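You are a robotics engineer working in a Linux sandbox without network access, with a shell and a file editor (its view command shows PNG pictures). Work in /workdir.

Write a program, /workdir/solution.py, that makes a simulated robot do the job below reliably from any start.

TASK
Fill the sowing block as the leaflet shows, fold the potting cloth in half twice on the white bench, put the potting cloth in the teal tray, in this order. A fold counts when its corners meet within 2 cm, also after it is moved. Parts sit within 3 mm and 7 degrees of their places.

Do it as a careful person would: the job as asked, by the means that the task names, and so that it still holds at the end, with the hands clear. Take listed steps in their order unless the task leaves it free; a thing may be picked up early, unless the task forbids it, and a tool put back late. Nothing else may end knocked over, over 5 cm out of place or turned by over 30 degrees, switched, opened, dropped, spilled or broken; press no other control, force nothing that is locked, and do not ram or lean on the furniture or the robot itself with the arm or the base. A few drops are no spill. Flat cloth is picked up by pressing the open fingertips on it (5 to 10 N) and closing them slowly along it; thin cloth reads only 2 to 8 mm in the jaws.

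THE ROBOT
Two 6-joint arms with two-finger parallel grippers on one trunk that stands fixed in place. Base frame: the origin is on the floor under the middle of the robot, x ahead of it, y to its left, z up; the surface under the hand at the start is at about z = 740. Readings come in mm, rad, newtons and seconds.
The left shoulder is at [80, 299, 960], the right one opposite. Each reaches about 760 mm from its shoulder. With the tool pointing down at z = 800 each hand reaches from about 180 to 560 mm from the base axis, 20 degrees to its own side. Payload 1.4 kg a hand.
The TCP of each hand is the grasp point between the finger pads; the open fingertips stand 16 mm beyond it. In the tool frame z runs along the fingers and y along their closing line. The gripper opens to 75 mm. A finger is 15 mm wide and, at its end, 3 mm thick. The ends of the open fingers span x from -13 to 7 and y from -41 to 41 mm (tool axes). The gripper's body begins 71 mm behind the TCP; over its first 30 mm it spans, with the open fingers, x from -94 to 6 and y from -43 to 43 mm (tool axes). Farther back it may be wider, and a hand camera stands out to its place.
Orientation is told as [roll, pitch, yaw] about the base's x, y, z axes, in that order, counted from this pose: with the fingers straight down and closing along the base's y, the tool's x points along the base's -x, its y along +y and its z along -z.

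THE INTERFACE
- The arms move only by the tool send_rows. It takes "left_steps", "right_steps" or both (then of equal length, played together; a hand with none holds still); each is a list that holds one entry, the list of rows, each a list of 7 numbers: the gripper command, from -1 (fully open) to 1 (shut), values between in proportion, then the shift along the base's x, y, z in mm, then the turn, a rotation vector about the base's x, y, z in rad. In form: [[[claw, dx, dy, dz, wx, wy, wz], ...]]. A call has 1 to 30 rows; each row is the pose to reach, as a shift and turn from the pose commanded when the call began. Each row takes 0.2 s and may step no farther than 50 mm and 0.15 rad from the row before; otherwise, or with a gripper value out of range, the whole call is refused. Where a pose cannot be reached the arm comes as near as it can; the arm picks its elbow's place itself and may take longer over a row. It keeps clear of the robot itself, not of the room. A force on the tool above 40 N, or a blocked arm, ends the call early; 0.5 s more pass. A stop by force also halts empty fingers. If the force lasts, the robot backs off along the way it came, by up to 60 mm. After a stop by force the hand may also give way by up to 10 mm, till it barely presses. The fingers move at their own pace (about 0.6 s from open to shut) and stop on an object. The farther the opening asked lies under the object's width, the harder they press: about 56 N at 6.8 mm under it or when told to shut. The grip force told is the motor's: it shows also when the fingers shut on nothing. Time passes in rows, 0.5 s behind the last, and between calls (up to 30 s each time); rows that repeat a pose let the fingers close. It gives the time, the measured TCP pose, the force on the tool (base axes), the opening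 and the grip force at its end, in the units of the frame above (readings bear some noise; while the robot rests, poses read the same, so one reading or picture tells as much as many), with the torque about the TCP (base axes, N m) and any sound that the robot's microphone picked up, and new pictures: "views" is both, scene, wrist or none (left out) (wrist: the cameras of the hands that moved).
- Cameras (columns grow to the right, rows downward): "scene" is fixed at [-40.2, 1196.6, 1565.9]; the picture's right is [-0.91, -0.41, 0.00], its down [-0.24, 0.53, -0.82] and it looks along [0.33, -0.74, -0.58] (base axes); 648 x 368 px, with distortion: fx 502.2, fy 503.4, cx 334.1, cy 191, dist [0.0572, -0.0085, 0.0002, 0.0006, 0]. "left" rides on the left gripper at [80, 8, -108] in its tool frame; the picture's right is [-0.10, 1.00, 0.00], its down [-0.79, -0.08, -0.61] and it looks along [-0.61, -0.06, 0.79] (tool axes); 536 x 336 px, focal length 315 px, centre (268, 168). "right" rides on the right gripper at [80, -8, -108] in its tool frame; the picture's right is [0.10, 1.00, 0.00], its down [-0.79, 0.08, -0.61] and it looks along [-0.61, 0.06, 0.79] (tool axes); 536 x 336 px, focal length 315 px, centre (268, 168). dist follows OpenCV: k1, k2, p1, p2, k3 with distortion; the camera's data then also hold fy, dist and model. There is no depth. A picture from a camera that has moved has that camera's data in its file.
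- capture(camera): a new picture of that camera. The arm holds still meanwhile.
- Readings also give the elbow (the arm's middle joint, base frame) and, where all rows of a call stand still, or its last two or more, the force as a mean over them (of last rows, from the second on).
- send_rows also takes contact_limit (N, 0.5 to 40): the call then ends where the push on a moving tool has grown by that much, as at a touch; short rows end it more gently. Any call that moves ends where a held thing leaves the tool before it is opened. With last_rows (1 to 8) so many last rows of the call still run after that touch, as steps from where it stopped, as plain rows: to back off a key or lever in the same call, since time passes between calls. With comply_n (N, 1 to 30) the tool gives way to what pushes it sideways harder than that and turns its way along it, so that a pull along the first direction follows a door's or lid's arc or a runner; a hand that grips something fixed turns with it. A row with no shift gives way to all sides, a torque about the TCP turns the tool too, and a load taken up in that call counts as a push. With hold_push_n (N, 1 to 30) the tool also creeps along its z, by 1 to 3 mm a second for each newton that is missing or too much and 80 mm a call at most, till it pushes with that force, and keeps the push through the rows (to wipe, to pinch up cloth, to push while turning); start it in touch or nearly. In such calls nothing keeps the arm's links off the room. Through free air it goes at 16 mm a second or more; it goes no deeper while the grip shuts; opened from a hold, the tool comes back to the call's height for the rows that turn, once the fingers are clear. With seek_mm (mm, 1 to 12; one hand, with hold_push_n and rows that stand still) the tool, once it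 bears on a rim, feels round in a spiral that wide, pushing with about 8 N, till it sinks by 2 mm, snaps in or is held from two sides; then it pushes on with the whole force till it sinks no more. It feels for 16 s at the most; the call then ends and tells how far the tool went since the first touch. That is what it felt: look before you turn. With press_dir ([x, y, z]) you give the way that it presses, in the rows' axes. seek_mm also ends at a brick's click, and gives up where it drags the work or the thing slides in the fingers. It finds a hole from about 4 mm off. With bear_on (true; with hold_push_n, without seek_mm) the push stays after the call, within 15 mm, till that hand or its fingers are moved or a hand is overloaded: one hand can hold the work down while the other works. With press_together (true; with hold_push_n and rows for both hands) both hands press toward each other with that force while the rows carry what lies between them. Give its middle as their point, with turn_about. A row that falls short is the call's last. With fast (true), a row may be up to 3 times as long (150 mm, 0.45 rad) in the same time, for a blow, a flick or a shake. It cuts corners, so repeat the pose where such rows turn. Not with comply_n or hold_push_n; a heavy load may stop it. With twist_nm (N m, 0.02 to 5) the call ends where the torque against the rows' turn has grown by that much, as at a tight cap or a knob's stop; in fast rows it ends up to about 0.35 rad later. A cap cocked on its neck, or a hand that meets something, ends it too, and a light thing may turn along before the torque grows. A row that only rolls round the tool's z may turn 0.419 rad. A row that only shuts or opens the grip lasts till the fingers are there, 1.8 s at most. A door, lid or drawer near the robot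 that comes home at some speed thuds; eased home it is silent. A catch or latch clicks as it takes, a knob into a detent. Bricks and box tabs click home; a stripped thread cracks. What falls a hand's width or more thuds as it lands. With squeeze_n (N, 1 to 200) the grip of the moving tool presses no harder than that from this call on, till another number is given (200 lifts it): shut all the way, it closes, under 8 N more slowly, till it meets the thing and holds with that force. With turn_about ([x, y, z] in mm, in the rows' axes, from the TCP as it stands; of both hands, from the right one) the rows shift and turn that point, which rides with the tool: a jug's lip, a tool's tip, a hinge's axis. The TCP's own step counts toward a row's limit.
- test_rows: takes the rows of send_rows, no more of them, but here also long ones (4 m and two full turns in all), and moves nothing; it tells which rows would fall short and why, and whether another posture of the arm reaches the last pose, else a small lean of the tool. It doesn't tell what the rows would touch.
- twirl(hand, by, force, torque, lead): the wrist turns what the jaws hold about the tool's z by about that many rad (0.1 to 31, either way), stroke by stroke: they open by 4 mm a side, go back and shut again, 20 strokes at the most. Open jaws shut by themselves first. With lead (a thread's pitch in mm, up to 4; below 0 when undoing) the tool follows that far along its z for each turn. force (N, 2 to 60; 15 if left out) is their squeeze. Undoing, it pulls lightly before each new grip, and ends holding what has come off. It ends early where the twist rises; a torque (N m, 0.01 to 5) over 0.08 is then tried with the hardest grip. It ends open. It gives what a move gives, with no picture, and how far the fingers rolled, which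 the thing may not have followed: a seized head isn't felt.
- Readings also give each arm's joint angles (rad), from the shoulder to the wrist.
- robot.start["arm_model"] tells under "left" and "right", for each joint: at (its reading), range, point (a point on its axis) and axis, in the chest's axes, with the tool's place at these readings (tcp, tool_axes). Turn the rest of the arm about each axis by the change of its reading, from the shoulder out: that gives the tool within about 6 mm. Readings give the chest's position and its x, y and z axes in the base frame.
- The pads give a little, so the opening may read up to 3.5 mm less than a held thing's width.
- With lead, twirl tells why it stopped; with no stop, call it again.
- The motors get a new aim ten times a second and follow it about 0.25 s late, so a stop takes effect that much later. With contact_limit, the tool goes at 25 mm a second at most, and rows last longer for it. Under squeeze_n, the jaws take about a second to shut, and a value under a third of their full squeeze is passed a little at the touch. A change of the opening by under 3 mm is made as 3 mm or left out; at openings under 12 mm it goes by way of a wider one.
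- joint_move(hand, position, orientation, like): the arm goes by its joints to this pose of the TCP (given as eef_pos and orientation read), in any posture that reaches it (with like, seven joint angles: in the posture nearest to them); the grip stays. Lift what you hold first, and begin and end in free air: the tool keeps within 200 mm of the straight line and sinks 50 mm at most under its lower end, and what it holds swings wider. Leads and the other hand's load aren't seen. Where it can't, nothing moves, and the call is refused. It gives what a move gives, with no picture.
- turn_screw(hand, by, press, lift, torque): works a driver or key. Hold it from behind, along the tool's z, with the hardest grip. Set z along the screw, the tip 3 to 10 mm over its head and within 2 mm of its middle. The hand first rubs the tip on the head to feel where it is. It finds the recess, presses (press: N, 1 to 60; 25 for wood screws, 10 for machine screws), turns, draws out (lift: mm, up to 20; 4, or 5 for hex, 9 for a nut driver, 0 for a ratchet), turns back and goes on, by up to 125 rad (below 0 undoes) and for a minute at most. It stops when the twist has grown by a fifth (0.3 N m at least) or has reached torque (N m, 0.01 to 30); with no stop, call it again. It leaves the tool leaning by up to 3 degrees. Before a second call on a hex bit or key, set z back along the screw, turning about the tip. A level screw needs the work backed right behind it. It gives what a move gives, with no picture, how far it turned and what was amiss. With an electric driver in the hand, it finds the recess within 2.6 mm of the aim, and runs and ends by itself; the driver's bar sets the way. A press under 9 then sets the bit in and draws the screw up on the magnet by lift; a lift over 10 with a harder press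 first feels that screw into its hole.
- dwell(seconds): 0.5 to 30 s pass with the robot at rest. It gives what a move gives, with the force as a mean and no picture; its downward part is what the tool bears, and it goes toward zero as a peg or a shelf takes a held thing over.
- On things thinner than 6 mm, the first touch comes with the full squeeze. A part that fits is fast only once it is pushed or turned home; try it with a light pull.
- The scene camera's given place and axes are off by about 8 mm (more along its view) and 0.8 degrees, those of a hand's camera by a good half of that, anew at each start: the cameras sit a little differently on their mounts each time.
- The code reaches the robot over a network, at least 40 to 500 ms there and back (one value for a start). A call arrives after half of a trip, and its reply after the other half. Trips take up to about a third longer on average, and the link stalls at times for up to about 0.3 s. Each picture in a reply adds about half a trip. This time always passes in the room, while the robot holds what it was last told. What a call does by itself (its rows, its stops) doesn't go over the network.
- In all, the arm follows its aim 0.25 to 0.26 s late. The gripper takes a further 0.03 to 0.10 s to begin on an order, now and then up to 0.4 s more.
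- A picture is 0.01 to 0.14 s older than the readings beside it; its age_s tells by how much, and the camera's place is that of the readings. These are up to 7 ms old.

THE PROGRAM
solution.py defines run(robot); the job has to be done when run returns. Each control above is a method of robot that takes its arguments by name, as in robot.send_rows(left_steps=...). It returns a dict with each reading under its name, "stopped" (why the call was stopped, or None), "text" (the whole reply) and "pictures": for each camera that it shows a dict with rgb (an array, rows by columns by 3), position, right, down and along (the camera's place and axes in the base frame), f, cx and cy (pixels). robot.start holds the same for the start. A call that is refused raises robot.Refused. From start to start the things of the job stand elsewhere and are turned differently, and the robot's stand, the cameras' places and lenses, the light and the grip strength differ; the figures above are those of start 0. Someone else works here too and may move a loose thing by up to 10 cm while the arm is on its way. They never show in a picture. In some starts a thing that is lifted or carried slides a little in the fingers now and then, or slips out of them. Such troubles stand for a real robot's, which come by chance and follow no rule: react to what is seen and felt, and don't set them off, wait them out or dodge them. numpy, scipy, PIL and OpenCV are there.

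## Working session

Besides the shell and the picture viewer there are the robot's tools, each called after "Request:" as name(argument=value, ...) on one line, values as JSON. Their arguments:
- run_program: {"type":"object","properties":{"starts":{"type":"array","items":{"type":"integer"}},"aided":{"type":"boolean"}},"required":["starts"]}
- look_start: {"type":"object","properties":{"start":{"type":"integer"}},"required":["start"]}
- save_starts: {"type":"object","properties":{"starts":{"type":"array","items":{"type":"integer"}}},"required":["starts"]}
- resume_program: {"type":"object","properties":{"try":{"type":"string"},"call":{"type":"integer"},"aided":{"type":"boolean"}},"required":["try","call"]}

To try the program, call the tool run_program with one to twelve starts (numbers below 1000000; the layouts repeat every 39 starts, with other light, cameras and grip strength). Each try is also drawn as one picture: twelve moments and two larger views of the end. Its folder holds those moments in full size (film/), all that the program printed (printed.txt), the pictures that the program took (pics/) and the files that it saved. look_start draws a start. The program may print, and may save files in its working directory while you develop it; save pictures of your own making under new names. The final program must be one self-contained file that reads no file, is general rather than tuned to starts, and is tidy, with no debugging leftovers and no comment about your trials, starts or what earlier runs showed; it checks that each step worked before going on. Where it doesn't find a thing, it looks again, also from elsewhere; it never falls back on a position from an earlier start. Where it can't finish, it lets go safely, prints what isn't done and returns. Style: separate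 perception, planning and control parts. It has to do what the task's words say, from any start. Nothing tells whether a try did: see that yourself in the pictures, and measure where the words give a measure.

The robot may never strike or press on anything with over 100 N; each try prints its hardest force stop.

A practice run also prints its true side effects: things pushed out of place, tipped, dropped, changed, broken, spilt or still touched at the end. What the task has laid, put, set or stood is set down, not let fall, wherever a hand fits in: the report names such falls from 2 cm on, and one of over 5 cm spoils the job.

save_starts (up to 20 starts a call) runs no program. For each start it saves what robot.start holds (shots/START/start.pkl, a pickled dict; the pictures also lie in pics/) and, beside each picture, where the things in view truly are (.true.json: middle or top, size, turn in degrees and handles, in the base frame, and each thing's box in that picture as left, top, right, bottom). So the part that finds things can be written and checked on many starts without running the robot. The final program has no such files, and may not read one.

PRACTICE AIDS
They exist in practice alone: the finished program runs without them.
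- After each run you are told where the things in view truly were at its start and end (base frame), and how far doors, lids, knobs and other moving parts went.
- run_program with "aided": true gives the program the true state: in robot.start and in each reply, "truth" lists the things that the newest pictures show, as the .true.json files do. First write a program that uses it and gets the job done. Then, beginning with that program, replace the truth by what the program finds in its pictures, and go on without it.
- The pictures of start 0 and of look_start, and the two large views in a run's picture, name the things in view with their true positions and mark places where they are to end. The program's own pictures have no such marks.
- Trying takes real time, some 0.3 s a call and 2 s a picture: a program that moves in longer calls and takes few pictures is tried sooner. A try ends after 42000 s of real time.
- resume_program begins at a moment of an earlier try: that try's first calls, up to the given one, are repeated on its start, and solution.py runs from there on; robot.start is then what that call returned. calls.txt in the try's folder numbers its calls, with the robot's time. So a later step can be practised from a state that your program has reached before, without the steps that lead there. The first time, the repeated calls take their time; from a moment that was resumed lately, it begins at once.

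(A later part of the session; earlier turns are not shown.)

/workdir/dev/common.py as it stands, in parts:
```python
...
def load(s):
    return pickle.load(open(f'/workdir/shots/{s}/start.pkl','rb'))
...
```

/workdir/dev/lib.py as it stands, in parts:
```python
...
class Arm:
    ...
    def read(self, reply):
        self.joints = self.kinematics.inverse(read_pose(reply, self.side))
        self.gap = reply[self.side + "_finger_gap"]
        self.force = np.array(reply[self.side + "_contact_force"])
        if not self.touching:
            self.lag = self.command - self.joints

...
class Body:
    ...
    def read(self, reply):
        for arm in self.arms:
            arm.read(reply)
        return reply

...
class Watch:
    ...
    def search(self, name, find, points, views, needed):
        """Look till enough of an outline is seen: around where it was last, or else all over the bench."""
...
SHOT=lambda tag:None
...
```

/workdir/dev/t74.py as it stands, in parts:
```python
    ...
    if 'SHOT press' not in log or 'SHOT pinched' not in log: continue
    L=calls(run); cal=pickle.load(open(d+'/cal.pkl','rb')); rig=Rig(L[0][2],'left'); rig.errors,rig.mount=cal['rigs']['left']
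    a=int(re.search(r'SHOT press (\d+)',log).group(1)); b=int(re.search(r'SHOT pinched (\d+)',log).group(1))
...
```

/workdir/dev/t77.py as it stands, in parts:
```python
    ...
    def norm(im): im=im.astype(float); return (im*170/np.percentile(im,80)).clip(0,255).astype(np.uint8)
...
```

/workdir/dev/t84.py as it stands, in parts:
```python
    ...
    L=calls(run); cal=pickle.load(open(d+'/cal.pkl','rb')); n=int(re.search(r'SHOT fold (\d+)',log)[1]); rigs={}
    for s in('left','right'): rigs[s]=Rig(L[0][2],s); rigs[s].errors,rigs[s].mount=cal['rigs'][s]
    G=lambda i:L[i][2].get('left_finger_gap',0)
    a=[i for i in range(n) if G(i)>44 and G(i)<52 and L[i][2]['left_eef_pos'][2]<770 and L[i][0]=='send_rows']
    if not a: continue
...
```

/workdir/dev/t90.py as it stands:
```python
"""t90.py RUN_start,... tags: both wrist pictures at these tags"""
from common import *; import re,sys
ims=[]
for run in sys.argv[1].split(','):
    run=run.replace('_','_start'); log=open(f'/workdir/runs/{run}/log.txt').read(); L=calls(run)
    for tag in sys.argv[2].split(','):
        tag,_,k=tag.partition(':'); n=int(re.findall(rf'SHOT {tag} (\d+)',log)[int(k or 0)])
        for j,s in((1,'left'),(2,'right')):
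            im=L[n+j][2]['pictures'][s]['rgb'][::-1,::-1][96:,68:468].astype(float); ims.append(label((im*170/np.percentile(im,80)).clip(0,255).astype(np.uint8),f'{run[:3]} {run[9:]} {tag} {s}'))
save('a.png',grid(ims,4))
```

View /workdir/view/a.png

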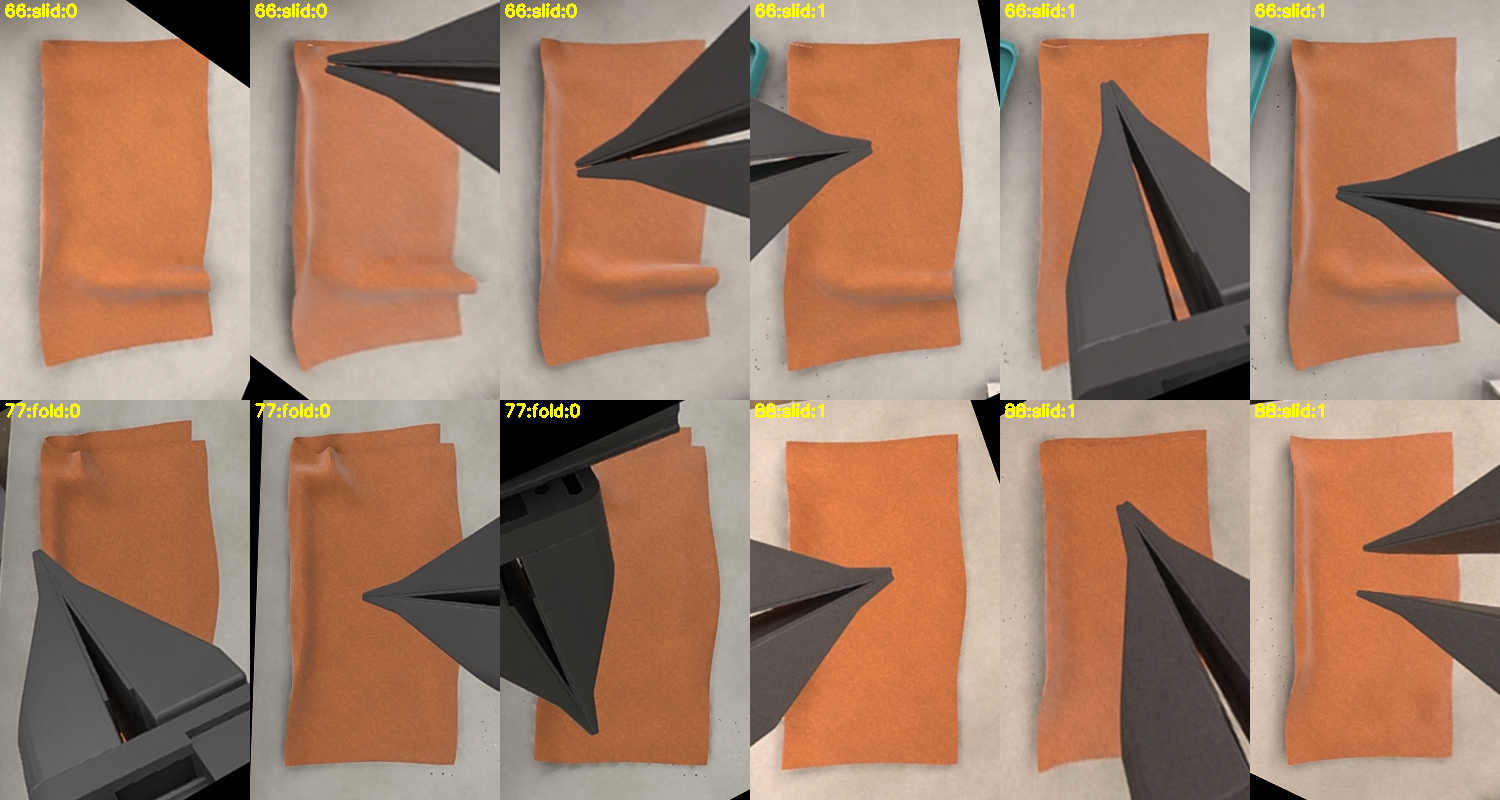

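```bash
cd /workdir/dev; sed -i 's/G(i)>44 and G(i)<52/G(i)>41 and G(i)<52/; s/Rig(L\[0\]\[2\],s)/Rig(cal.get("start") or L[0][2],s)/' t84.py; python3 t84.py 095 0; python3 - <<'E'
import json
r=json.load(open('/workdir/dev/t84.json')); print(len(r))
f=lambda v:' '.join('%3.0f'%x for x in v) if v else '-'
for run,(sp,o,m,e) in sorted(r.items(),key=lambda kv:kv[1][1][0]):
    if sp>=11 or e[0]>24 or e[6]<-32: print(run.replace('_start','/').ljust(8),'%2d'%sp,'L %5.1f %5.1f %4.1f %4.1f %2.0f %2.0f R %5.1f %4.0f'%tuple(o[:8]),'|',f(m and [m[0],m[1],m[6],m[2],m[4]]),'|',f([e[0],e[1],e[6],e[2],e[4]]))
import numpy as np
A=np.array([v[1][:8] for v in r.values()]); print(np.round(np.percentile(A,[5,25,50,75,95],axis=0),1))
E
```

```text
095/77   24 L  -3.0 125.7 -0.1 -0.1 13 15 R  -2.2 -134 |  35   8 -18  12 -13 |  44  14 -38  18 -17
095/84    7 L  -2.4 127.3  0.1 -0.2 13 13 R   0.4 -134 |  14   1 -14  13 -14 |  19   2 -24  18 -18
095/74    7 L  -1.9 127.1  0.1 -0.2 15 12 R  -1.9 -133 |  13   0 -15  12 -12 |  19   2 -24  15 -16
095/82    8 L  -1.6 125.7 -0.2 -0.2 14 13 R  -2.2 -135 |  12  -1 -14  12 -15 |  17   0 -25  16 -20
095/75    7 L  -1.5 126.1 -0.2 -0.1 13 14 R  -2.9 -135 |  12  -2 -17  17  -9 |  18  -3 -28  24 -12
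095/88    8 L  -0.9 127.1  0.0 -0.5 12 12 R  -0.7 -134 |  13  -0 -12  12 -14 |  17  -1 -22  17 -18
095/68    8 L  -0.4 126.8  0.2 -0.1 13 15 R  -1.1 -135 |  14  -0 -14  14 -13 |  19   0 -27  20 -17
095/73    7 L  -0.0 126.8 -0.0 -0.1 13 12 R  -1.5 -133 |  12  -0 -16  13 -14 |  17  -1 -25  19 -17
095/76    7 L   0.0 128.9 -0.1 -0.2 13 12 R  -0.4 -134 |  13  -1 -14  14 -11 |  17   1 -26  17 -15
095/66    9 L   0.7 126.8 -0.3  0.1 11 15 R  -1.5 -135 |  15   1 -11  13 -13 |  21   1 -22  19 -15
095/41    6 L   0.8 129.4  0.2 -0.1 13 11 R   1.6 -131 |  11   2 -16  10 -14 |  19   2 -23  21 -13
095/85    5 L   1.5 127.5  0.3  0.2 23 12 R  -1.2 -134 |   8  -2 -16  14 -13 |  13  -2 -24  20 -17
96
066/55   11 L  -9.2 122.6  1.2  0.4 13 13 R  -6.5 -138 |  15   2  -7  15 -16 |  15   1 -17  17 -19
068/20   21 L  -4.4 128.0  0.1 -0.2 13 14 R  -4.5 -134 |  31   7 -17  12 -17 |  49  17 -34  13 -20
065/55   11 L  -3.9 126.6 -0.2  0.0 13 13 R  -5.3 -133 |  15   0 -16  16 -15 |  17   2 -23  15 -21
061/55    8 L  -3.8 126.2  0.5  0.2 13 13 R  -2.8 -134 | - |  47   9 -18  14 -27
065/2    23 L  -3.8 127.3 -0.1  0.1 13 12 R  -3.6 -134 |  34   8 -17  14 -16 |  48  20 -39  14 -20
066/23    9 L  -3.7 126.4 -0.1 -0.0 14 12 R  -3.5 -133 |  13   0 -19  14 -17 |  13  -1 -32  15 -19
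061/23   24 L  -3.6 125.9 -0.3 -0.0 13 14 R  -4.6 -134 | - |  48  15 -31  18 -20
061/16   11 L  -3.6 126.9  0.2  0.1 13 14 R  -4.2 -133 | - |  16   2 -28  12 -29
095/77   24 L  -3.0 125.7 -0.1 -0.1 13 15 R  -2.2 -134 |  35   8 -18  12 -13 |  44  14 -38  18 -17
060/55    8 L  -2.9 127.6  0.1  0.7 13 13 R  -3.4 -133 | - |  30   6 -13  15 -26
060/94   27 L  -2.9 128.0  0.1 -0.1 13 14 R  -3.7 -134 | - |  48  14 -28  17 -23
[[-5.000e+00  1.256e+02 -3.000e-01 -3.000e-01  1.180e+01  1.150e+01
  -5.700e+00 -1.350e+02]
 [-4.200e+00  1.266e+02 -1.000e-01 -2.000e-01  1.280e+01  1.230e+01
  -4.700e+00 -1.340e+02]
 [-3.600e+00  1.271e+02  1.000e-01 -0.000e+00  1.310e+01  1.300e+01
  -3.500e+00 -1.333e+02]
 [-2.900e+00  1.280e+02  2.000e-01  1.000e-01  1.340e+01  1.390e+01
  -2.600e+00 -1.325e+02]
 [-0.000e+00  1.291e+02  5.000e-01  2.000e-01  1.510e+01  1.480e+01
  -1.100e+00 -1.316e+02]]
```

```bash
cd /workdir/dev; sed -i "s/Rig(L\[0\]\[2\],'left')/Rig(cal.get('start') or L[0][2],'left')/" t74.py; sed -n '15,40p' t74.py | cut -c1-400; python3 t74.py 095,067,066 | cut -c1-160
```

```text
            i-=1
    r=L[a-1][2]; T=rig.tool(rig.kinematics.inverse(read_pose(r,'left'))); g=r['left_finger_gap']; c=C(a); e=C(b)
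    u=(c[1]-c[0])*[1,1,0]; u/=np.linalg.norm(u); v=np.cross(UP,u); A=np.array([u,v,UP])
    tips=apply(T,np.array([[0,s*g/2,16] for s in(1,-1)])); tips=tips[np.argsort(tips@u)]
    o,i0,i3=A@(tips[0]-c[0]),A@(tips[1]-c[0]),A@(tips[1]-c[3]); D=A@((e[1]-e[2])-(c[1]-c[2])); z=(e[0]-e[3])
    pin=re.findall(r'pinch (?:l |\[)([\d.]+)',log[log.index('SHOT press'):log.index('SHOT pinched')])
    rows.append((i3[0],f'{run:13s} out {o[0]:5.1f} in0 {i0[0]:4.1f},{i0[1]:5.1f} in3 {i3[0]:4.1f},{i3[1]:5.1f} dz {tips[1][2]-tips[0][2]:4.1f} z03 {(c[0]-c[3])[2]:3.0f}| D {D[0]:3.0f},{D[1]:3.0f} z {z[2]:3.0f} {" ".join(pin)}'))
for k,t in sorted(rows): print(t)Traceback (most recent call last):
  File "/workdir/dev/t74.py", line 9, in <module>
    L=calls(run); cal=pickle.load(open(d+'/cal.pkl','rb')); rig=Rig(cal.get('start') or L[0][2],'left'); rig.errors,rig.mount=cal['rigs']['left']
  File "/workdir/dev/common.py", line 26, in calls
    f=open(f'/workdir/runs/{d}/log.pkl','rb'); out=[]
FileNotFoundError: [Errno 2] No such file or directory: '/workdir/runs/067_start11/log.pkl'
```

```bash
cd /workdir/dev; python3 t74.py 095 | cut -c1-160; python3 t90.py 2>&1 | tail -1; ls ../runs/*/log.pkl | sed 's/.*runs.//; s/.log.pkl//' | tr '\n' ' ' | cut -c1-1500
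```

```text
095_start66   out  -6.6 in0 41.3,-19.2 in3 32.4,-15.8 dz  1.6 z03  -2| D   0,  1 z -29 8.2 7.5 4.8
095_start84   out  -6.3 in0 39.7,-18.3 in3 33.9,-15.0 dz  1.6 z03  -2| D   2, -2 z  -3 4.3 4.3 4.3
095_start82   out  -5.7 in0 40.3,-17.5 in3 33.9,-14.1 dz  1.3 z03  -2| D   1,  1 z -30 9.8 7.6 2.9
095_start75   out  -7.9 in0 39.4,-19.7 in3 34.2,-14.1 dz  1.6 z03  -2| D   1,  0 z  -3 5.0
095_start88   out  -5.3 in0 42.2,-18.1 in3 34.6,-15.3 dz  1.3 z03  -4| D  10,-13 z -33 5.3 5.3 5.3
095_start76   out  -2.8 in0 42.5,-15.6 in3 36.2,-12.1 dz  1.5 z03  -2| D   1,  0 z  -4 4.3
095_start74   out  -5.7 in0 41.5,-18.4 in3 36.3,-14.6 dz  1.6 z03  -2| D  -0,  1 z  -5 6.4 5.5
095_start68   out  -4.7 in0 42.8,-20.1 in3 36.4,-14.5 dz  1.6 z03  -2| D   0,  0 z  -5 4.0
095_start73   out  -4.8 in0 42.6,-16.5 in3 36.6,-12.8 dz  1.4 z03  -2| D   6, -6 z  -5 5.7
095_start41   out  -4.8 in0 42.2,-17.1 in3 36.9,-13.5 dz  1.5 z03  -2| D  -0,  1 z  -4 4.8 4.8 4.8
095_start85   out  -4.4 in0 42.3,-17.9 in3 37.9,-14.3 dz  1.3 z03  -2| D  -1,  1 z  -3 7.3 3.8
095_start77   out  15.1 in0 62.4, -5.4 in3 40.9,-18.3 dz  1.5 z03   0| D   7,-10 z -19 2.7
IndexError: list index out of range
003_start3 005_start18 005_start24 005_start9 006_start5 007_start5 008_start5 009_start5 010_start5 011_start0 012_start0 012_start1 013_start1 014_start0 015_start0 016_start0 018_start12 018_start16 018_start23 018_start30 018_start36 018_start7 019_start16 023_start10 023_start6 024_start10 024_start11 024_start16 024_start30 024_start6 025_start11 025_start12 026_start10 026_start11 026_start12 026_start13 026_start16 026_start30 026_start6 027_start10 027_start12 027_start13 028_start11 028_start12 028_start16 028_start6 029_start12 029_start13 029_start16 029_start30 029_start6 030_start11 030_start12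 030_start13 030_start16 030_start30 030_start6 031_start11 031_start13 031_start16 031_start6 032_start11 032_start12 032_start13 032_start16 032_start6 033_start11 033_start12 033_start13 033_start16 033_start6 035_start133 035_start16 035_start172 035_start211 035_start55 035_start94 036_start133 036_start16 036_start172 036_start211 036_start55 036_start94 037_start133 037_start16 037_start172 037_start211 037_start55 037_start94 038_start16 038_start55 039_start16 040_start12 040_start13 040_start16 040_start55 040_start6 040_start94 044_start133 044_start16 044_start172 044_start211 044_start55 044_start94 045_start133 045_start16 045_start172 045_start211 045_start250 045_start55 045_start94 046_start11 046_start12 046_start13 046_start133 046_start16 046_start172 046_start211 046_start250 046_start4 046_start55 046_start6 046_start94 047_start11 047_start12 047_sta
```

```bash
cd /workdir/runs; for r in 055 056 057 058 059 060 061 062 063 064 065 066; do d=$(ls -d ${r}_start* | head -1); echo "== $r $(ls -d ${r}_start* | wc -l)"; grep -E "^    PINCHES|^V=|^    FORCE, CREEP" $d/solution.py | cut -c1-330; grep -E "press\.pinch|\.pinch\(" $d/solution.py | tail -1 | cut -c1-160; done; ls -d 0[56]*/log.pkl | wc -l
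```

```text
== 055 10
V={16:D(),55:D(T=0),94:D(T=15),133:D(pat=(18,18)),172:D(pat=(-10,-10),FP=0,hz=8),211:D(pat=(4,4),FP=15),250:D(G=36,GT=36,along=5,side=15),11:D(pat=(10,20),FP=20),12:D(GT=46,along=10,pat=(10,10),T=8),13:D(G=34,GT=40,along=-4,dT=2.8,side=15)}
    pinch = dict(zip(b.arms, flip.pinch(x))); F.hover({a: p[:2] for a, p in pinch.items()}, flip.gaps)
== 056 10
V={16:D(),55:D(G=44),94:D(G=50),133:D(short=-15,pat=(-2,-2)),172:D(side=21),211:D(G=44,d=2,side=14),250:D(short=-15,pat=(0,0),FP=22),11:D(G=50,side=21,d=3.3),12:D(G=46,over=-7,d=2.5),13:D(F=16,d=2.2)}
    pinch = dict(zip(arms, flip.pinch(x))); F.hover({a: p[:2] for a, p in pinch.items()}, flip.gaps)
== 057 10
V={16:D(),55:D(G=42),94:D(G=47),133:D(F1=4,d=1.8,F=18),172:D(F1=4,d=1.8,F=18,G=47),211:D(d=1,F=12),250:D(d=2.2,F=22),11:D(F1=3,d=2,F=20),12:D(d=2,F=22,G=47,side=20),13:D(side=20)}
    pinch = dict(zip(b.arms, flip.pinch(x))); F.hover({a: p[:2] for a, p in pinch.items()}, flip.gaps)
== 058 10
    PINCHES = (Pinch(-1, 48, -2.8, 1.3, 17, 0, 22 * DEG), Pinch(1, 40, 6, 0, 13, 8, 12 * DEG))
    FORCE, CREEP, OVERSHOOT, OPENING = 15.0, 4.0, 17.0, 30.0
V={n:{} for n in (16,55,94,133,172,211,250,11,12,13,2,4,6,7,10,14,23,30,36)}
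        press.pinch({arm: partial(flip.closing, hand) for hand, arm in enumerate(self.arms)})
== 059 10
    PINCHES = (Pinch(-1, 48, -2.8, 1.3, 17, 0, 22 * DEG, 2.75), Pinch(1, 40, 6, 0, 13, 8, 12 * DEG, 2.5))
    FORCE, CREEP, OVERSHOOT, OPENING = 15.0, 4.0, 16.0, 30.0
V={n:{} for n in (16,55,94,133,172,211,250,11,12,13,2,4,6,7,10,14,23,30,36)}
            press.pinch({arm: closings[arm] for arm in arms})
== 060 12
    PINCHES = (Pinch(-1, 51, -5.8, 1.3, 17, 0, 22 * DEG, 2.6), Pinch(1, 44, -5, 0, 23, 6, 12 * DEG, 2.4))
    FORCE, CREEP, OVERSHOOT, ASIDE, OPENING = 15.0, 4.0, 13.0, 2.5, 30.0
V={n:{} for n in (16,55,94,133,172,211,250,11,12,13,2,4,6,7,10,14,23,30,36)}
        press.pinch({arm: partial(flip.closing, hand) for hand, arm in enumerate(self.arms)})
== 061 12
    PINCHES = (Pinch(-1, 51, -5.8, 1.3, 17, 0, 22 * DEG, 2.6), Pinch(1, 44, -5, 0, 23, 6, 12 * DEG, 2.4))
    FORCE, CREEP, OVERSHOOT, ASIDE, OPENING = 15.0, 4.0, 13.0, 2.5, 30.0
V={n:{} for n in (16,55,94,133,172,211,250,11,12,13,2,4,6,7,10,14,23,30,36)}
        Press.onto(self.body, {arm: tools[haul.ON]}, haul.FORCE).pinch({arm: haul.closing}, Hand.OPEN)
== 062 1
== 063 12
    PINCHES = (Pinch(-1, 51, -5.8, 1.3, 17, 0, 22 * DEG, 2.6), Pinch(1, 44, -5, 0, 23, 6, 12 * DEG, 2.4))
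    FORCE, CREEP, OVERSHOOT, ASIDE, OPENING = 15.0, 4.0, 13.0, 2.5, 30.0
V={n:{} for n in (16,55,94,133,172,211,250,11,12,13,2,4,6,7,10,14,23,30,36)}
        press.pinch({arm: partial(flip.closing, hand) for hand, arm in enumerate(self.arms)})
== 064 1
== 065 12
    PINCHES = (Pinch(-1, 51, -5.8, 1.3, 17, 0, 22 * DEG, 2.6), Pinch(1, 44, -5, 0, 23, 6, 12 * DEG, 2.4))
    FORCE, CREEP, OVERSHOOT, ASIDE, OPENING = 15.0, 4.0, 13.0, 2.5, 30.0
V={n:{} for n in (16,55,94,133,172,211,250,11,12,13,2,4,6,7,10,14,23,30,36)}
        Press.onto(self.body, {right: second[flip.ON]}, flip.FORCE).pinch(right, partial(flip.closing, 1))
== 066 12
    PINCHES = (Pinch(-1, 47.5, -5.8, 1.3, 17, 0, 22 * DEG, 2.6), Pinch(1, 44, -5, 0, 23, 6, 12 * DEG, 2.4))
    FORCE, CREEP, OVERSHOOT, ASIDE, OPENING = 15.0, 4.0, 15.0, -0.5, 30.0
V={n:{} for n in (16,55,94,133,172,211,250,11,12,13,2,4,6,7,10,14,23,30,36)}
        press.pinch({arm: partial(flip.closing, hand) for hand, arm in enumerate(self.arms)})
33
```

```bash
cd /workdir; grep -il "mirror" runs/*/solution.py dev/*.py | head; sed -n '1,200p' src/00_head.py | head -60; cat dev/v1.py; cat dev/devhead.py | cut -c1-200
```

```text
"""Fill the sowing block, fold the potting cloth twice and put it in the teal tray.

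Lengths are in mm and angles in rad. Poses are 4x4 matrices, in the base frame unless said otherwise.
The file runs from geometry and the models of the things through perception, planning and control to the job.
"""
import itertools
from dataclasses import dataclass
from functools import partial

import cv2
import numpy as np
from scipy.optimize import least_squares
from scipy.spatial.transform import Rotation

DEG = np.pi / 180
UP = np.array([0.0, 0.0, 1.0])


class Failure(Exception):
    """A step that did not work."""


class Setback(Failure):
    """A failure after which the step can be tried again."""


# ======================================================================================================
# Geometry
# ======================================================================================================

def rot(vector):
    return Rotation.from_rotvec(vector).as_matrix()


def rotvec(matrix):
    return Rotation.from_matrix(matrix).as_rotvec()


def unit(vectors):
    return vectors / np.maximum(np.linalg.norm(vectors, axis=-1, keepdims=True), 1e-9)


def wrap(angle):
    return (angle + np.pi) % (2 * np.pi) - np.pi


def heading(vector):
    return np.arctan2(vector[..., 1], vector[..., 0])


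def grid_of(*axes):
    """All combinations of the values on the axes, one to a row."""
    return np.stack(np.meshgrid(*axes, indexing="ij"), -1).reshape(-1, len(axes)).astype(float)


def about(axis, angles):
    """Turns about a coordinate axis, for one angle or an array of them."""
    i, j = (axis + 1) % 3, (axis + 2) % 3
    turns = np.zeros(np.shape(angles) + (3, 3))
    turns[..., axis, axis] = 1
V={}
def vary(F,v): pass
import pickle, time, traceback
_TXT=open('log.txt','w'); _CLOCK=[0,0]; LIMIT=[1300]
def say(*a): print(f'[{_CLOCK[0]} {_CLOCK[1]:.0f}s]',*a,file=_TXT,flush=True)
np.set_printoptions(precision=2,suppress=True,linewidth=200)
class Recorder:
    def __init__(s,robot):
        s.robot=robot; s.start=robot.start; s.Refused=robot.Refused; s.f=open('log.pkl','wb'); pickle.dump(('start',{},robot.start),s.f); s.T={}; s.note(robot.start)
    def note(s,r):
        for t in r.get('truth',[]): s.T.setdefault(t['name'],{}).update(t)
    def __getattr__(s,n):
        def call(**k):
            r=getattr(s.robot,n)(**k); pickle.dump((n,k,r),s.f); s.f.flush(); _CLOCK[0]+=1; _CLOCK[1]=r.get('time_s',_CLOCK[1]); s.note(r); s.last=r
            if _CLOCK[1]>LIMIT[0]: LIMIT[0]=1e9; raise TimeoutError('dev limit')
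            if r.get('stopped') or (n=='send_rows' and 'out of reach' in r['text']): say('STOP',r['stopped'] or [l[:5]+l[l.find('(row'):] for l in r['text'].split(chr(10)) if 'out of reach' in l])
            return r
        return call
def mark(view,tag,outline=None,pose=None,usable=None,pts=()):
    im=(view.edges**2-8).clip(0,255)
    if usable is not None: im[usable<.5]=im[usable<.5]*[1,.75,1]+[20,0,20]
    im=im.clip(0,255).astype(np.uint8)
    if outline is not None: pts=apply(pose,outline(apply(np.linalg.inv(pose),view.camera[:3,3]))[0])
    for u in (view.project(np.array(pts))+.5 if len(pts) else ()):
        if 0<=u[0]<im.shape[1] and 0<=u[1]<im.shape[0]: im[int(u[1]),int(u[0])]=(0,255,255)
    cv2.imwrite(f'm{_CLOCK[0]:04d}_{tag}.jpg',np.ascontiguousarray(im[::-1,::-1,::-1]),[1,92])
SHOT=lambda tag:None
MODE=['H']
```

```bash
cd /workdir/dev; cat > t95.py <<'E'
"""flip modes from log.txt: stagger, c3 over c0, far-end shift D, result"""
import re,sys,glob,numpy as np
rows=[]
for R in sys.argv[1].split(','):
  for d in sorted(glob.glob(f'/workdir/runs/{R}_start*'),key=lambda d:int(d.split('start')[-1])):
    log=open(d+'/log.txt').read(); m=re.search(r'SHOT press (\d+) (\S+ \S+ \S+ \S+).*?SHOT pinched (\d+) (\S+ \S+ \S+ \S+).*?SHOT fold \d+ (\S+ \S+ \S+ \S+)[^\n]*\n[^\n]*RESULT P fold (\d+) at \S+ \S+ (\S+)',log,re.S)
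    if not m: continue
    P=lambda s:np.array([c.split(',') for c in s.split()],float); A,B,E=P(m[2]),P(m[4]),P(m[5])
    Rz=lambda a:np.array([[np.cos(a),-np.sin(a),0],[np.sin(a),np.cos(a),0],[0,0,1]]); u=A[1]-A[0]; Q=Rz(np.arctan2(u[1],u[0])); A,B=A@Q,B@Q; E=E@Rz(np.radians(float(m[7])))
    g=re.findall(r'pinch \[(.*?)\]',m[0]); f=lambda v:','.join('%d'%round(x) for x in v); D=(B[1]-B[2])-(A[1]-A[2])
    rows.append(((B[3]-B[0])[2]>15,int(m[6]),f"{R}/{d.split('start')[-1]} s{f((A[3]-A[0])[:2])} z{(B[3]-B[0])[2]:.0f} D{f(D[:2])} ={m[6]} {f(E[0]-E[1])} {f(E[3]-E[1])} "+'>'.join('/'.join('%.0f'%float(y) for y in x.split(', ')) for x in g)))
print('\n'.join(r[2] for r in (sorted(rows) if len(sys.argv)<3 else rows)))
E
python3 t95.py 066,067,068,084,095
```

```text
068/17 s6,-4 z4 D0,1 =12 -3,5,11 2,0,12 4/5
067/172 s6,-5 z4 D1,-1 =13 3,4,12 7,-3,11 7/9>6/11>6/11
095/41 s5,-4 z4 D0,1 =13 2,7,11 5,0,12 5/9>5/8>5/5
067/211 s6,-3 z4 D1,0 =14 0,4,13 3,-1,12 6/5>6/5
068/19 s5,-5 z2 D0,0 =14 4,3,12 7,0,12 4/9>4/8>4/8
068/3 s5,-4 z4 D0,1 =14 3,2,12 7,-3,12 4/4
068/5 s6,-6 z3 D0,2 =14 0,2,12 5,-4,12 6/6
084/65 s6,-3 z4 D0,0 =14 4,0,13 7,0,11 6/11>6/3
095/68 s6,-6 z5 D0,0 =14 4,1,12 6,-3,12 4/3
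095/76 s6,-3 z4 D1,0 =14 3,4,13 7,-3,12 4/5
067/23 s4,-4 z4 D0,0 =15 4,-2,13 8,-3,12 4/6>4/6
067/55 s4,-4 z3 D0,1 =15 4,0,14 6,0,12 4/4
084/67 s6,-5 z5 D0,1 =15 5,6,13 7,0,12 5/9>5/3
066/2 s6,-2 z4 D1,0 =16 9,0,11 11,-6,11 4/4
067/11 s6,-3 z4 D3,-2 =16 10,3,9 12,1,10 7/5>6/5
067/13 s4,-5 z6 D1,0 =16 8,3,12 10,-3,12 7/4>4/4
068/9 s5,-4 z2 D0,0 =16 7,3,14 9,-3,13 7/4>6/4>4/4
084/61 s5,-2 z5 D1,1 =16 3,6,14 3,4,12 6/6
084/64 s5,-5 z4 D1,0 =16 4,6,14 7,-1,12 7/4>6/4
095/75 s5,-6 z3 D1,0 =16 8,-2,14 10,-4,11 5/4
066/172 s6,-3 z3 D0,0 =17 10,3,14 11,-4,11 7/8>6/12>5/11
068/8 s6,-4 z3 D0,1 =17 9,0,12 11,-7,11 6/11>6/11>6/11
095/85 s4,-4 z3 D-1,1 =17 4,7,15 5,0,13 7/4>4/4
066/11 s5,-4 z5 D0,-1 =18 9,-3,13 13,-3,11 4/5
066/12 s6,-4 z5 D2,-2 =18 11,-3,14 15,-2,11 4/7>4/6
068/0 s6,-5 z4 D-1,0 =18 4,6,17 6,1,15 7/6>4/6
068/1 s5,-4 z5 D-1,0 =18 -3,7,16 0,-1,16 7/4>8/4>8/4
068/15 s8,-6 z13 D-1,2 =18 8,-3,14 8,-11,12 10/9>8/7>8/8
095/74 s5,-4 z5 D0,1 =18 3,4,17 6,-3,15 6/4>6/4
095/84 s6,-3 z3 D2,-2 =18 6,5,13 13,-5,12 4/8>4/7>4/8
067/16 s5,-3 z4 D4,-3 =19 -5,11,12 10,7,15 4/4
067/2 s6,-6 z10 D0,0 =20 8,-1,15 9,-13,13 8/5>3/5
084/72 s4,-4 z10 D0,0 =20 0,6,19 1,-3,16 6/3>8/3>9/3
095/73 s6,-4 z5 D6,-6 =21 -9,14,14 -1,4,15 6/4
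066/16 s6,-4 z5 D0,1 =25 17,-1,16 19,-5,15 6/5
066/13 s6,-3 z10 D0,0 =27 13,-4,19 15,-18,14 3/10>3/12>3/10
068/21 s6,-2 z30 D0,0 =14 7,2,12 11,-3,5 4/3
084/71 s5,-3 z31 D1,0 =14 4,2,13 9,-2,5 10/8>4/8>4/9
095/82 s6,-3 z30 D1,1 =14 4,3,13 10,-2,10 10/3>8/3>3/3
066/133 s6,-3 z28 D-1,0 =15 5,1,13 9,-5,10 10/4>6/4
067/133 s7,-4 z28 D2,1 =15 3,5,14 9,-5,9 9/11>10/10>3/9
066/94 s8,-3 z30 D0,1 =16 8,-5,13 12,-9,7 4/4
067/250 s8,-5 z30 D1,1 =16 8,-3,14 11,-8,6 5/5
067/94 s7,-3 z31 D-1,1 =16 -1,7,9 13,0,5 11/5>10/5>10/5
066/23 s6,-6 z28 D1,2 =17 7,-6,14 12,-5,6 8/8>8/4>9/3
067/12 s6,-1 z30 D1,1 =17 7,2,16 12,-2,12 8/4>3/4
084/70 s7,-4 z29 D1,1 =17 4,6,15 8,1,8 9/10>9/3>5/3
066/55 s8,-5 z29 D2,1 =19 9,-3,13 15,-11,5 4/10>4/4
084/63 s7,-3 z30 D1,0 =19 3,1,19 15,-8,7 9/8>3/5
066/250 s6,-3 z30 D2,0 =20 -3,-6,19 9,-7,5 10/8>4/11>4/8
095/66 s9,-3 z29 D0,1 =24 -8,6,10 13,-6,4 8/7>8/3>5/3
066/211 s7,-3 z29 D1,0 =25 5,-6,21 21,-14,5 8/11>3/9>3/8
068/18 s9,-5 z30 D0,0 =26 12,-11,20 23,-10,6 8/6>3/6
095/88 s8,-3 z33 D10,-13 =35 -15,30,8 -2,19,3 5/9>5/11>5/12
095/77 s22,13 z19 D7,-10 =144 -85,-83,23 25,10,18 3/5
```

```bash
cd /workdir/dev; cat > t96.py <<'E'
"""end spreads with a shift of the top pair, corrected to the present OVERSHOOT/ASIDE"""
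import subprocess,sys,re,glob,numpy as np
A=[];N=[]
for R in sys.argv[1].split(','):
    src=open(glob.glob(f'/workdir/runs/{R}_start*/solution.py')[0]).read(); o,a=map(float,re.search(r'ASIDE, OPENING = \S+ \S+ (\S+), (\S+),',src).groups())
    for l in subprocess.run(['python3','sp.py',R,'tray,patted'],capture_output=True,text=True).stdout.split('\n'):
        m=re.findall(r'tray (\d+)/\d+ (\S+) (\S+) (\S+)',l); p=re.findall(r'patted (\d+)/\d+ (\S+) (\S+) (\S+)',l)
        if not m or int(m[-1][0])>40: continue
        C=np.array([c.split(',') for c in m[-1][1:]]+[[0,0,0]],float); z=C[:2,2].copy()
        if p: C[:3,2]=[float(c.split(',')[2]) for c in p[-1][1:]]
        C[:2,:2]+=[10.5-o,1.5-a]; A.append(C); N.append(f'{z[0]:.0f}>{C[0,2]:.0f}' if p else '')
A=np.array(A); print(len(A),A.mean(0).round(1).tolist(),A.std(0).round(1).tolist(),' '.join(N))
for dy in (-6,-4,-2,0):
    out=[]
    for dx in (-6,-4,-2,0,2):
        B=A.copy(); B[:,:2,:2]+=[dx,dy]; d=B[:,:,None]-B[:,None]; s=np.linalg.norm(d,axis=3).max((1,2)); h=np.linalg.norm(d[...,:2],axis=3).max((1,2))
        out.append(f'dx{dx}: {s.mean():.1f} {(s>19).sum()},{(s>20).sum()}/{(h>20).sum()}')
    print('dy',dy,' | '.join(out))
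E
python3 t96.py 067,068,084,095
```

```text
42 [[-2.8, 4.8, 10.7], [3.6, -3.9, 8.6], [-3.4, -3.1, -1.9], [0.0, 0.0, 0.0]] [[5.0, 3.6, 1.4], [4.1, 3.1, 2.9], [1.9, 2.7, 0.3], [0.0, 0.0, 0.0]] 15>12 14>10 15>10 11>11 11>11 14>11 13>12 9>6 14>13 11>10 11>11 13>12 14>10 16>12 13>11 10>10 12>10 12>12 13>12 10>9 18>12 11>10 11>11 13>12 17>11 11>10 11>10 11>11 14>11 13>12 17>12 10>10 12>10 12>11 14>12 16>12 12>11 13>12 13>10 10>8 13>11 10>7
dy -6 dx-6: 16.7 9,6/2 | dx-4: 16.4 6,5/2 | dx-2: 16.4 5,5/2 | dx0: 16.8 6,6/2 | dx2: 17.5 9,6/3
dy -4 dx-6: 16.5 8,7/2 | dx-4: 16.1 7,5/2 | dx-2: 16.1 5,4/2 | dx0: 16.4 6,4/2 | dx2: 17.1 6,6/3
dy -2 dx-6: 16.8 7,5/2 | dx-4: 16.4 6,5/2 | dx-2: 16.3 6,4/2 | dx0: 16.5 5,4/2 | dx2: 17.0 7,4/2
dy 0 dx-6: 17.4 8,6/3 | dx-4: 16.9 7,5/2 | dx-2: 16.8 5,5/2 | dx0: 16.9 5,5/2 | dx2: 17.4 7,4/2
```

```bash
cd /workdir; grep -c TROUBLE runs/095_start*/log.txt | tr '\n' ' '; grep -vE "settle" runs/095_start41/log.txt | grep -nE "TROUBLE|STOP|SETBACK|way|pick|place|insert|rim|wiggle" | cut -c1-170 | head -60; cat src/74_fill.py
```

```text
runs/095_start41/log.txt:8 runs/095_start66/log.txt:0 runs/095_start68/log.txt:0 runs/095_start73/log.txt:0 runs/095_start74/log.txt:0 runs/095_start75/log.txt:1 runs/095_start76/log.txt:0 runs/095_start77/log.txt:0 runs/095_start82/log.txt:1 runs/095_start84/log.txt:0 runs/095_start85/log.txt:1 runs/095_start88/log.txt:1 77:[185 473s] TROUBLE the red seed tube does not go into its hole
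91:[200 506s] TROUBLE the red seed tube does not go into its hole
103:[219 543s] TROUBLE the red seed tube does not go into its hole
116:[235 579s] TROUBLE the red seed tube does not go into its hole
190:[380 853s] STOP stopped in row 6 (left hand): the held thing left the tool; the commanded pose is now the measured one
191:[382 855s] TROUBLE the seedling dibber slipped out of the fingers
209:[450 1053s] STOP stopped in row 6 (left hand): the held thing left the tool; the commanded pose is now the measured one
210:[452 1055s] TROUBLE the seedling dibber slipped out of the fingers
262:[580 1357s] TROUBLE the dropper bottle does not go into its hole
287:[627 1451s] TROUBLE the leaf brush does not go into its hole


class Filling:
    """Puts the parts into the block with the left hand."""

    SQUEEZE = 35.0
    AIMS = (0.0, 2.5, -2.5)

    def __init__(self, workplace):
        self.workplace, self.body, self.arm = workplace, workplace.body, workplace.left
        self.part = self.gripped = self.held = self.aside_from = None
        self.misses, self.shunned = 0, []

    def router(self, part, *ignored):
        return Router(self.arm.rig, self.workplace.obstacles(part, *ignored), part, self.shunned)

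    def allows(self, way):
        return self.body.allows(self.arm, way.poses[::-1])

    def plan_take(self, part):
        """The part to take and the way to it: the wanted one, or else a neighbour that stands in the way."""
        places = self.workplace.places
        if part not in places:
            raise Failure(f"the {part.name} was not found")
        self.aside_from = None
        for way in filter(self.allows, self.router(part).takes(places[part])):
            return part, way
        self.aside_from = places[part][:3, 3]
        near = sorted(set(places) - {part}, key=lambda other: np.linalg.norm(places[other][:3, 3] - self.aside_from))[:3]
        for others in (*itertools.combinations(near, 1), *itertools.combinations(near, 2), near):
            if any(filter(self.allows, self.router(part, *others).takes(places[part]))):
                for other in others:
                    for way in filter(self.allows, self.router(other).takes(places[other], self.aside_from)):
                        return other, way
        self.workplace.refuted[part].append(places[part])
        raise Failure(f"the hand cannot get at the {part.name}")

    def look_at(self, points, way):
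        """A picture of the points from the top of a way, or from near it."""
        arm = self.arm
        gap = arm.gap if arm.load else way.gap
        joints = self.workplace.lookouts[arm].near(points, gap, arm.rig.joints_for(way.poses[-1]), arm.load)
        return self.workplace.look_from(arm, joints, gap)

    def descend(self, poses):
        self.body.travel(self.arm, self.arm.rig.joints_for(poses[-1]))
        self.body.follow(self.arm, poses[-2::-1], 14.0, rest=1)

    def withdraw(self, poses):
        """Go up a way from the present height on."""
        above = poses[poses[:, 2, 3] > self.arm.pose[2, 3] + 2]
        if len(above):
            self.body.follow(self.arm, above, 14.0, rest=1)

    def note_hold(self, part, held):
        self.part, self.held = part, held
        self.arm.load = [part.hull(held)] if part else []

    def take(self, part, way):
        body, arm, workplace = self.body, self.arm, self.workplace
        planned = workplace.places[part]
        say('take',part.name,way.poses[0][:3,3],'yaw',round(heading(-way.poses[0][:3,0])/DEG),'slant',round(way.slant/DEG),'room',round(way.room),'gap',way.gap)  # DEV

        def poses_after(view):
            workplace.places[part] = workplace.refit_part(part, view)
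            return shifted(way.poses, apply(workplace.places[part], part.grip * UP) - apply(planned, part.grip * UP))

        self.shunned.append(way.poses[0])
        poses = poses_after(self.look_at(part.hull(planned), way))
        try:
            self.descend(poses[3:])
            poses = poses_after(body.look(arm))
            body.follow(arm, poses[2::-1], 10.0, rest=1)
            body.settle(arm, poses[0], [0, 0, 0], 1.8, 3.0)
            gap = body.grip(arm, 0.0, self.SQUEEZE)
            if abs(gap - jaw_gap(part, part.grip) + 2) > 6:
                body.grip(arm, way.gap)
                workplace.refuted[part].append(planned)
                raise Failure(f"the fingers missed the {part.name}")
            self.gripped = centred(np.linalg.inv(arm.pose) @ workplace.places.pop(part), part.grip)
            say('  gap',gap,'held',self.gripped[:3,3])  # DEV
            self.note_hold(part, self.gripped)
            self.shunned.pop()
        finally:
            self.withdraw(poses)

    def check_hold(self, view):
        """Update how the part lies in the fingers; raises if it has left them. A black foot cannot be told from a hole behind it."""
        part = self.part
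        if view.gap < 8:
            self.note_hold(None, None)
            raise Failure(f"the {part.name} slipped out of the fingers")
        holes = [apply(self.workplace.block, mouth) for mouth in Block.mouths()]
        self.note_hold(part, fit_held(view, view.free_of(holes if "black" in part.materials else []), part, self.gripped))
        change = twist_between(self.gripped, self.held)
        if np.linalg.norm(change[:3]) > 3.5 or abs(change[4]) > 4 * DEG:
            self.gripped = self.held
        view.load = self.arm.load

    def put(self):
        body, arm, workplace, part = self.body, self.arm, self.workplace, self.part
        self.check_hold(body.look(arm))
        router = self.router(part)
        place, way = next((put for put in router.puts(self.held, self.aside_from) if self.allows(put[1])), (None, None))
        if way is None:
            raise Failure(f"there is no place for the {part.name}")
        in_hole = place is router.seat
        say('put',part.name,in_hole,way.poses[0][:3,3],'yaw',round(heading(-way.poses[0][:3,0])/DEG),'slant',round(way.slant/DEG),'room',round(way.room))  # DEV
        aim = self.AIMS[self.misses % len(self.AIMS)] * unit(way.poses[0, :3, 0] * [1, 1, 0])

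        def poses_after(view):
            self.check_hold(view)
            goal = shifted(seat_of(workplace.refit_block(view), part), aim) if in_hole else place
            return shifted(placing(way.poses[0], self.held, goal), way.poses[:, :3, 3] - way.poses[0, :3, 3])

        sought = apply(workplace.block, np.r_[Block.HOLES, Block.CORNERS]) if in_hole else part.hull(place)
        self.shunned.append(way.poses[0])
        poses = poses_after(self.look_at(sought, way))
        try:
            self.descend(poses[2:])
            poses = poses_after(body.look(arm))
            self.lower(poses, in_hole)
            body.grip(arm, way.gap)
            self.note_hold(None, None)
            self.misses = 0
            if in_hole:
                workplace.seated.append(part)
            else:
                workplace.places[part] = place
            self.withdraw(poses[:3])
            workplace.refit_part(part, body.look(arm))
            self.shunned.pop()
        finally:
            self.withdraw(poses)

    def lower(self, poses, in_hole):
        """Set the held part down the last stretch of a way; raises if it stays on the hole's rim."""
        body, arm, foot = self.body, self.arm, self.held[:3, 3]

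        def sinks(height, radius=0.0):
            goal = shifted(poses[0], height * UP)
            ring = shifted(goal, about(2, np.arange(9 if radius else 0) * np.pi / 4) @ [radius, 0, 0])
            body.follow(arm, [*ring, goal], 4.0, rest=1, touching=True)
            say('  down',height,radius,apply(arm.pose, foot) - apply(goal, foot),arm.force)  # DEV
            return apply(arm.pose, foot)[2] - apply(goal, foot)[2] < 8.5

        if in_hole:
            body.settle(arm, shifted(poses[2], -2 * UP), foot, 0.8, 4.0)
        entered = not in_hole or any(sinks(6, radius) for radius in (0, 2.5, 5))
        if not (entered and sinks(-3)) and in_hole:
            self.misses += 1
            raise Failure(f"the {self.part.name} does not go into its hole")

    def review(self):
        """Find anew where everything is."""
        views = self.workplace.check_seated()
        self.workplace.look_for_parts(views, fallen=True, held=self.part)

    def back_off(self):
        """Stand a part that is still held on a free spot of the bench."""
        body, arm = self.body, self.arm
        if self.part is None:
            return
        try:
            self.aside_from = self.workplace.block[:3, 3]
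            self.put()
        except Failure:
            if self.part is not None:
                spot = free_spots(self.workplace.obstacles(), arm.rig)[0][:3, 3]
                tool = tool_pose(spot, heading(spot - arm.kinematics.base))
                low = shifted(tool, (BENCH - min(apply(tool, arm.load[0])[:, 2].min(), BENCH - Hand.TIP)) * UP)
                self.descend([low, shifted(low, 115 * UP)])
                body.grip(arm, Hand.OPEN)
                self.note_hold(None, None)
                self.withdraw(shifted(low, [115 * UP]))

    def run(self):
        """Seat the parts in the leaflet's order, and go over them again at the end."""
        workplace, troubles = self.workplace, 0
        workplace.look_for_parts(workplace.survey())
        for _ in range(40):
            wanted = [part for part in PARTS if part not in workplace.seated]
            if not wanted:
                self.review()
                if len(workplace.seated) == len(PARTS):
                    return
                continue
            try:
                misses = self.misses
                if self.part is None:
                    self.take(*self.plan_take(wanted[0]))
                self.put()
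            except Failure as trouble:
                say('TROUBLE',trouble)  # DEV
                troubles += 1
                if troubles > 12:
                    raise
                if self.misses == misses:
                    self.review()
        raise Failure("the block does not get full")
```

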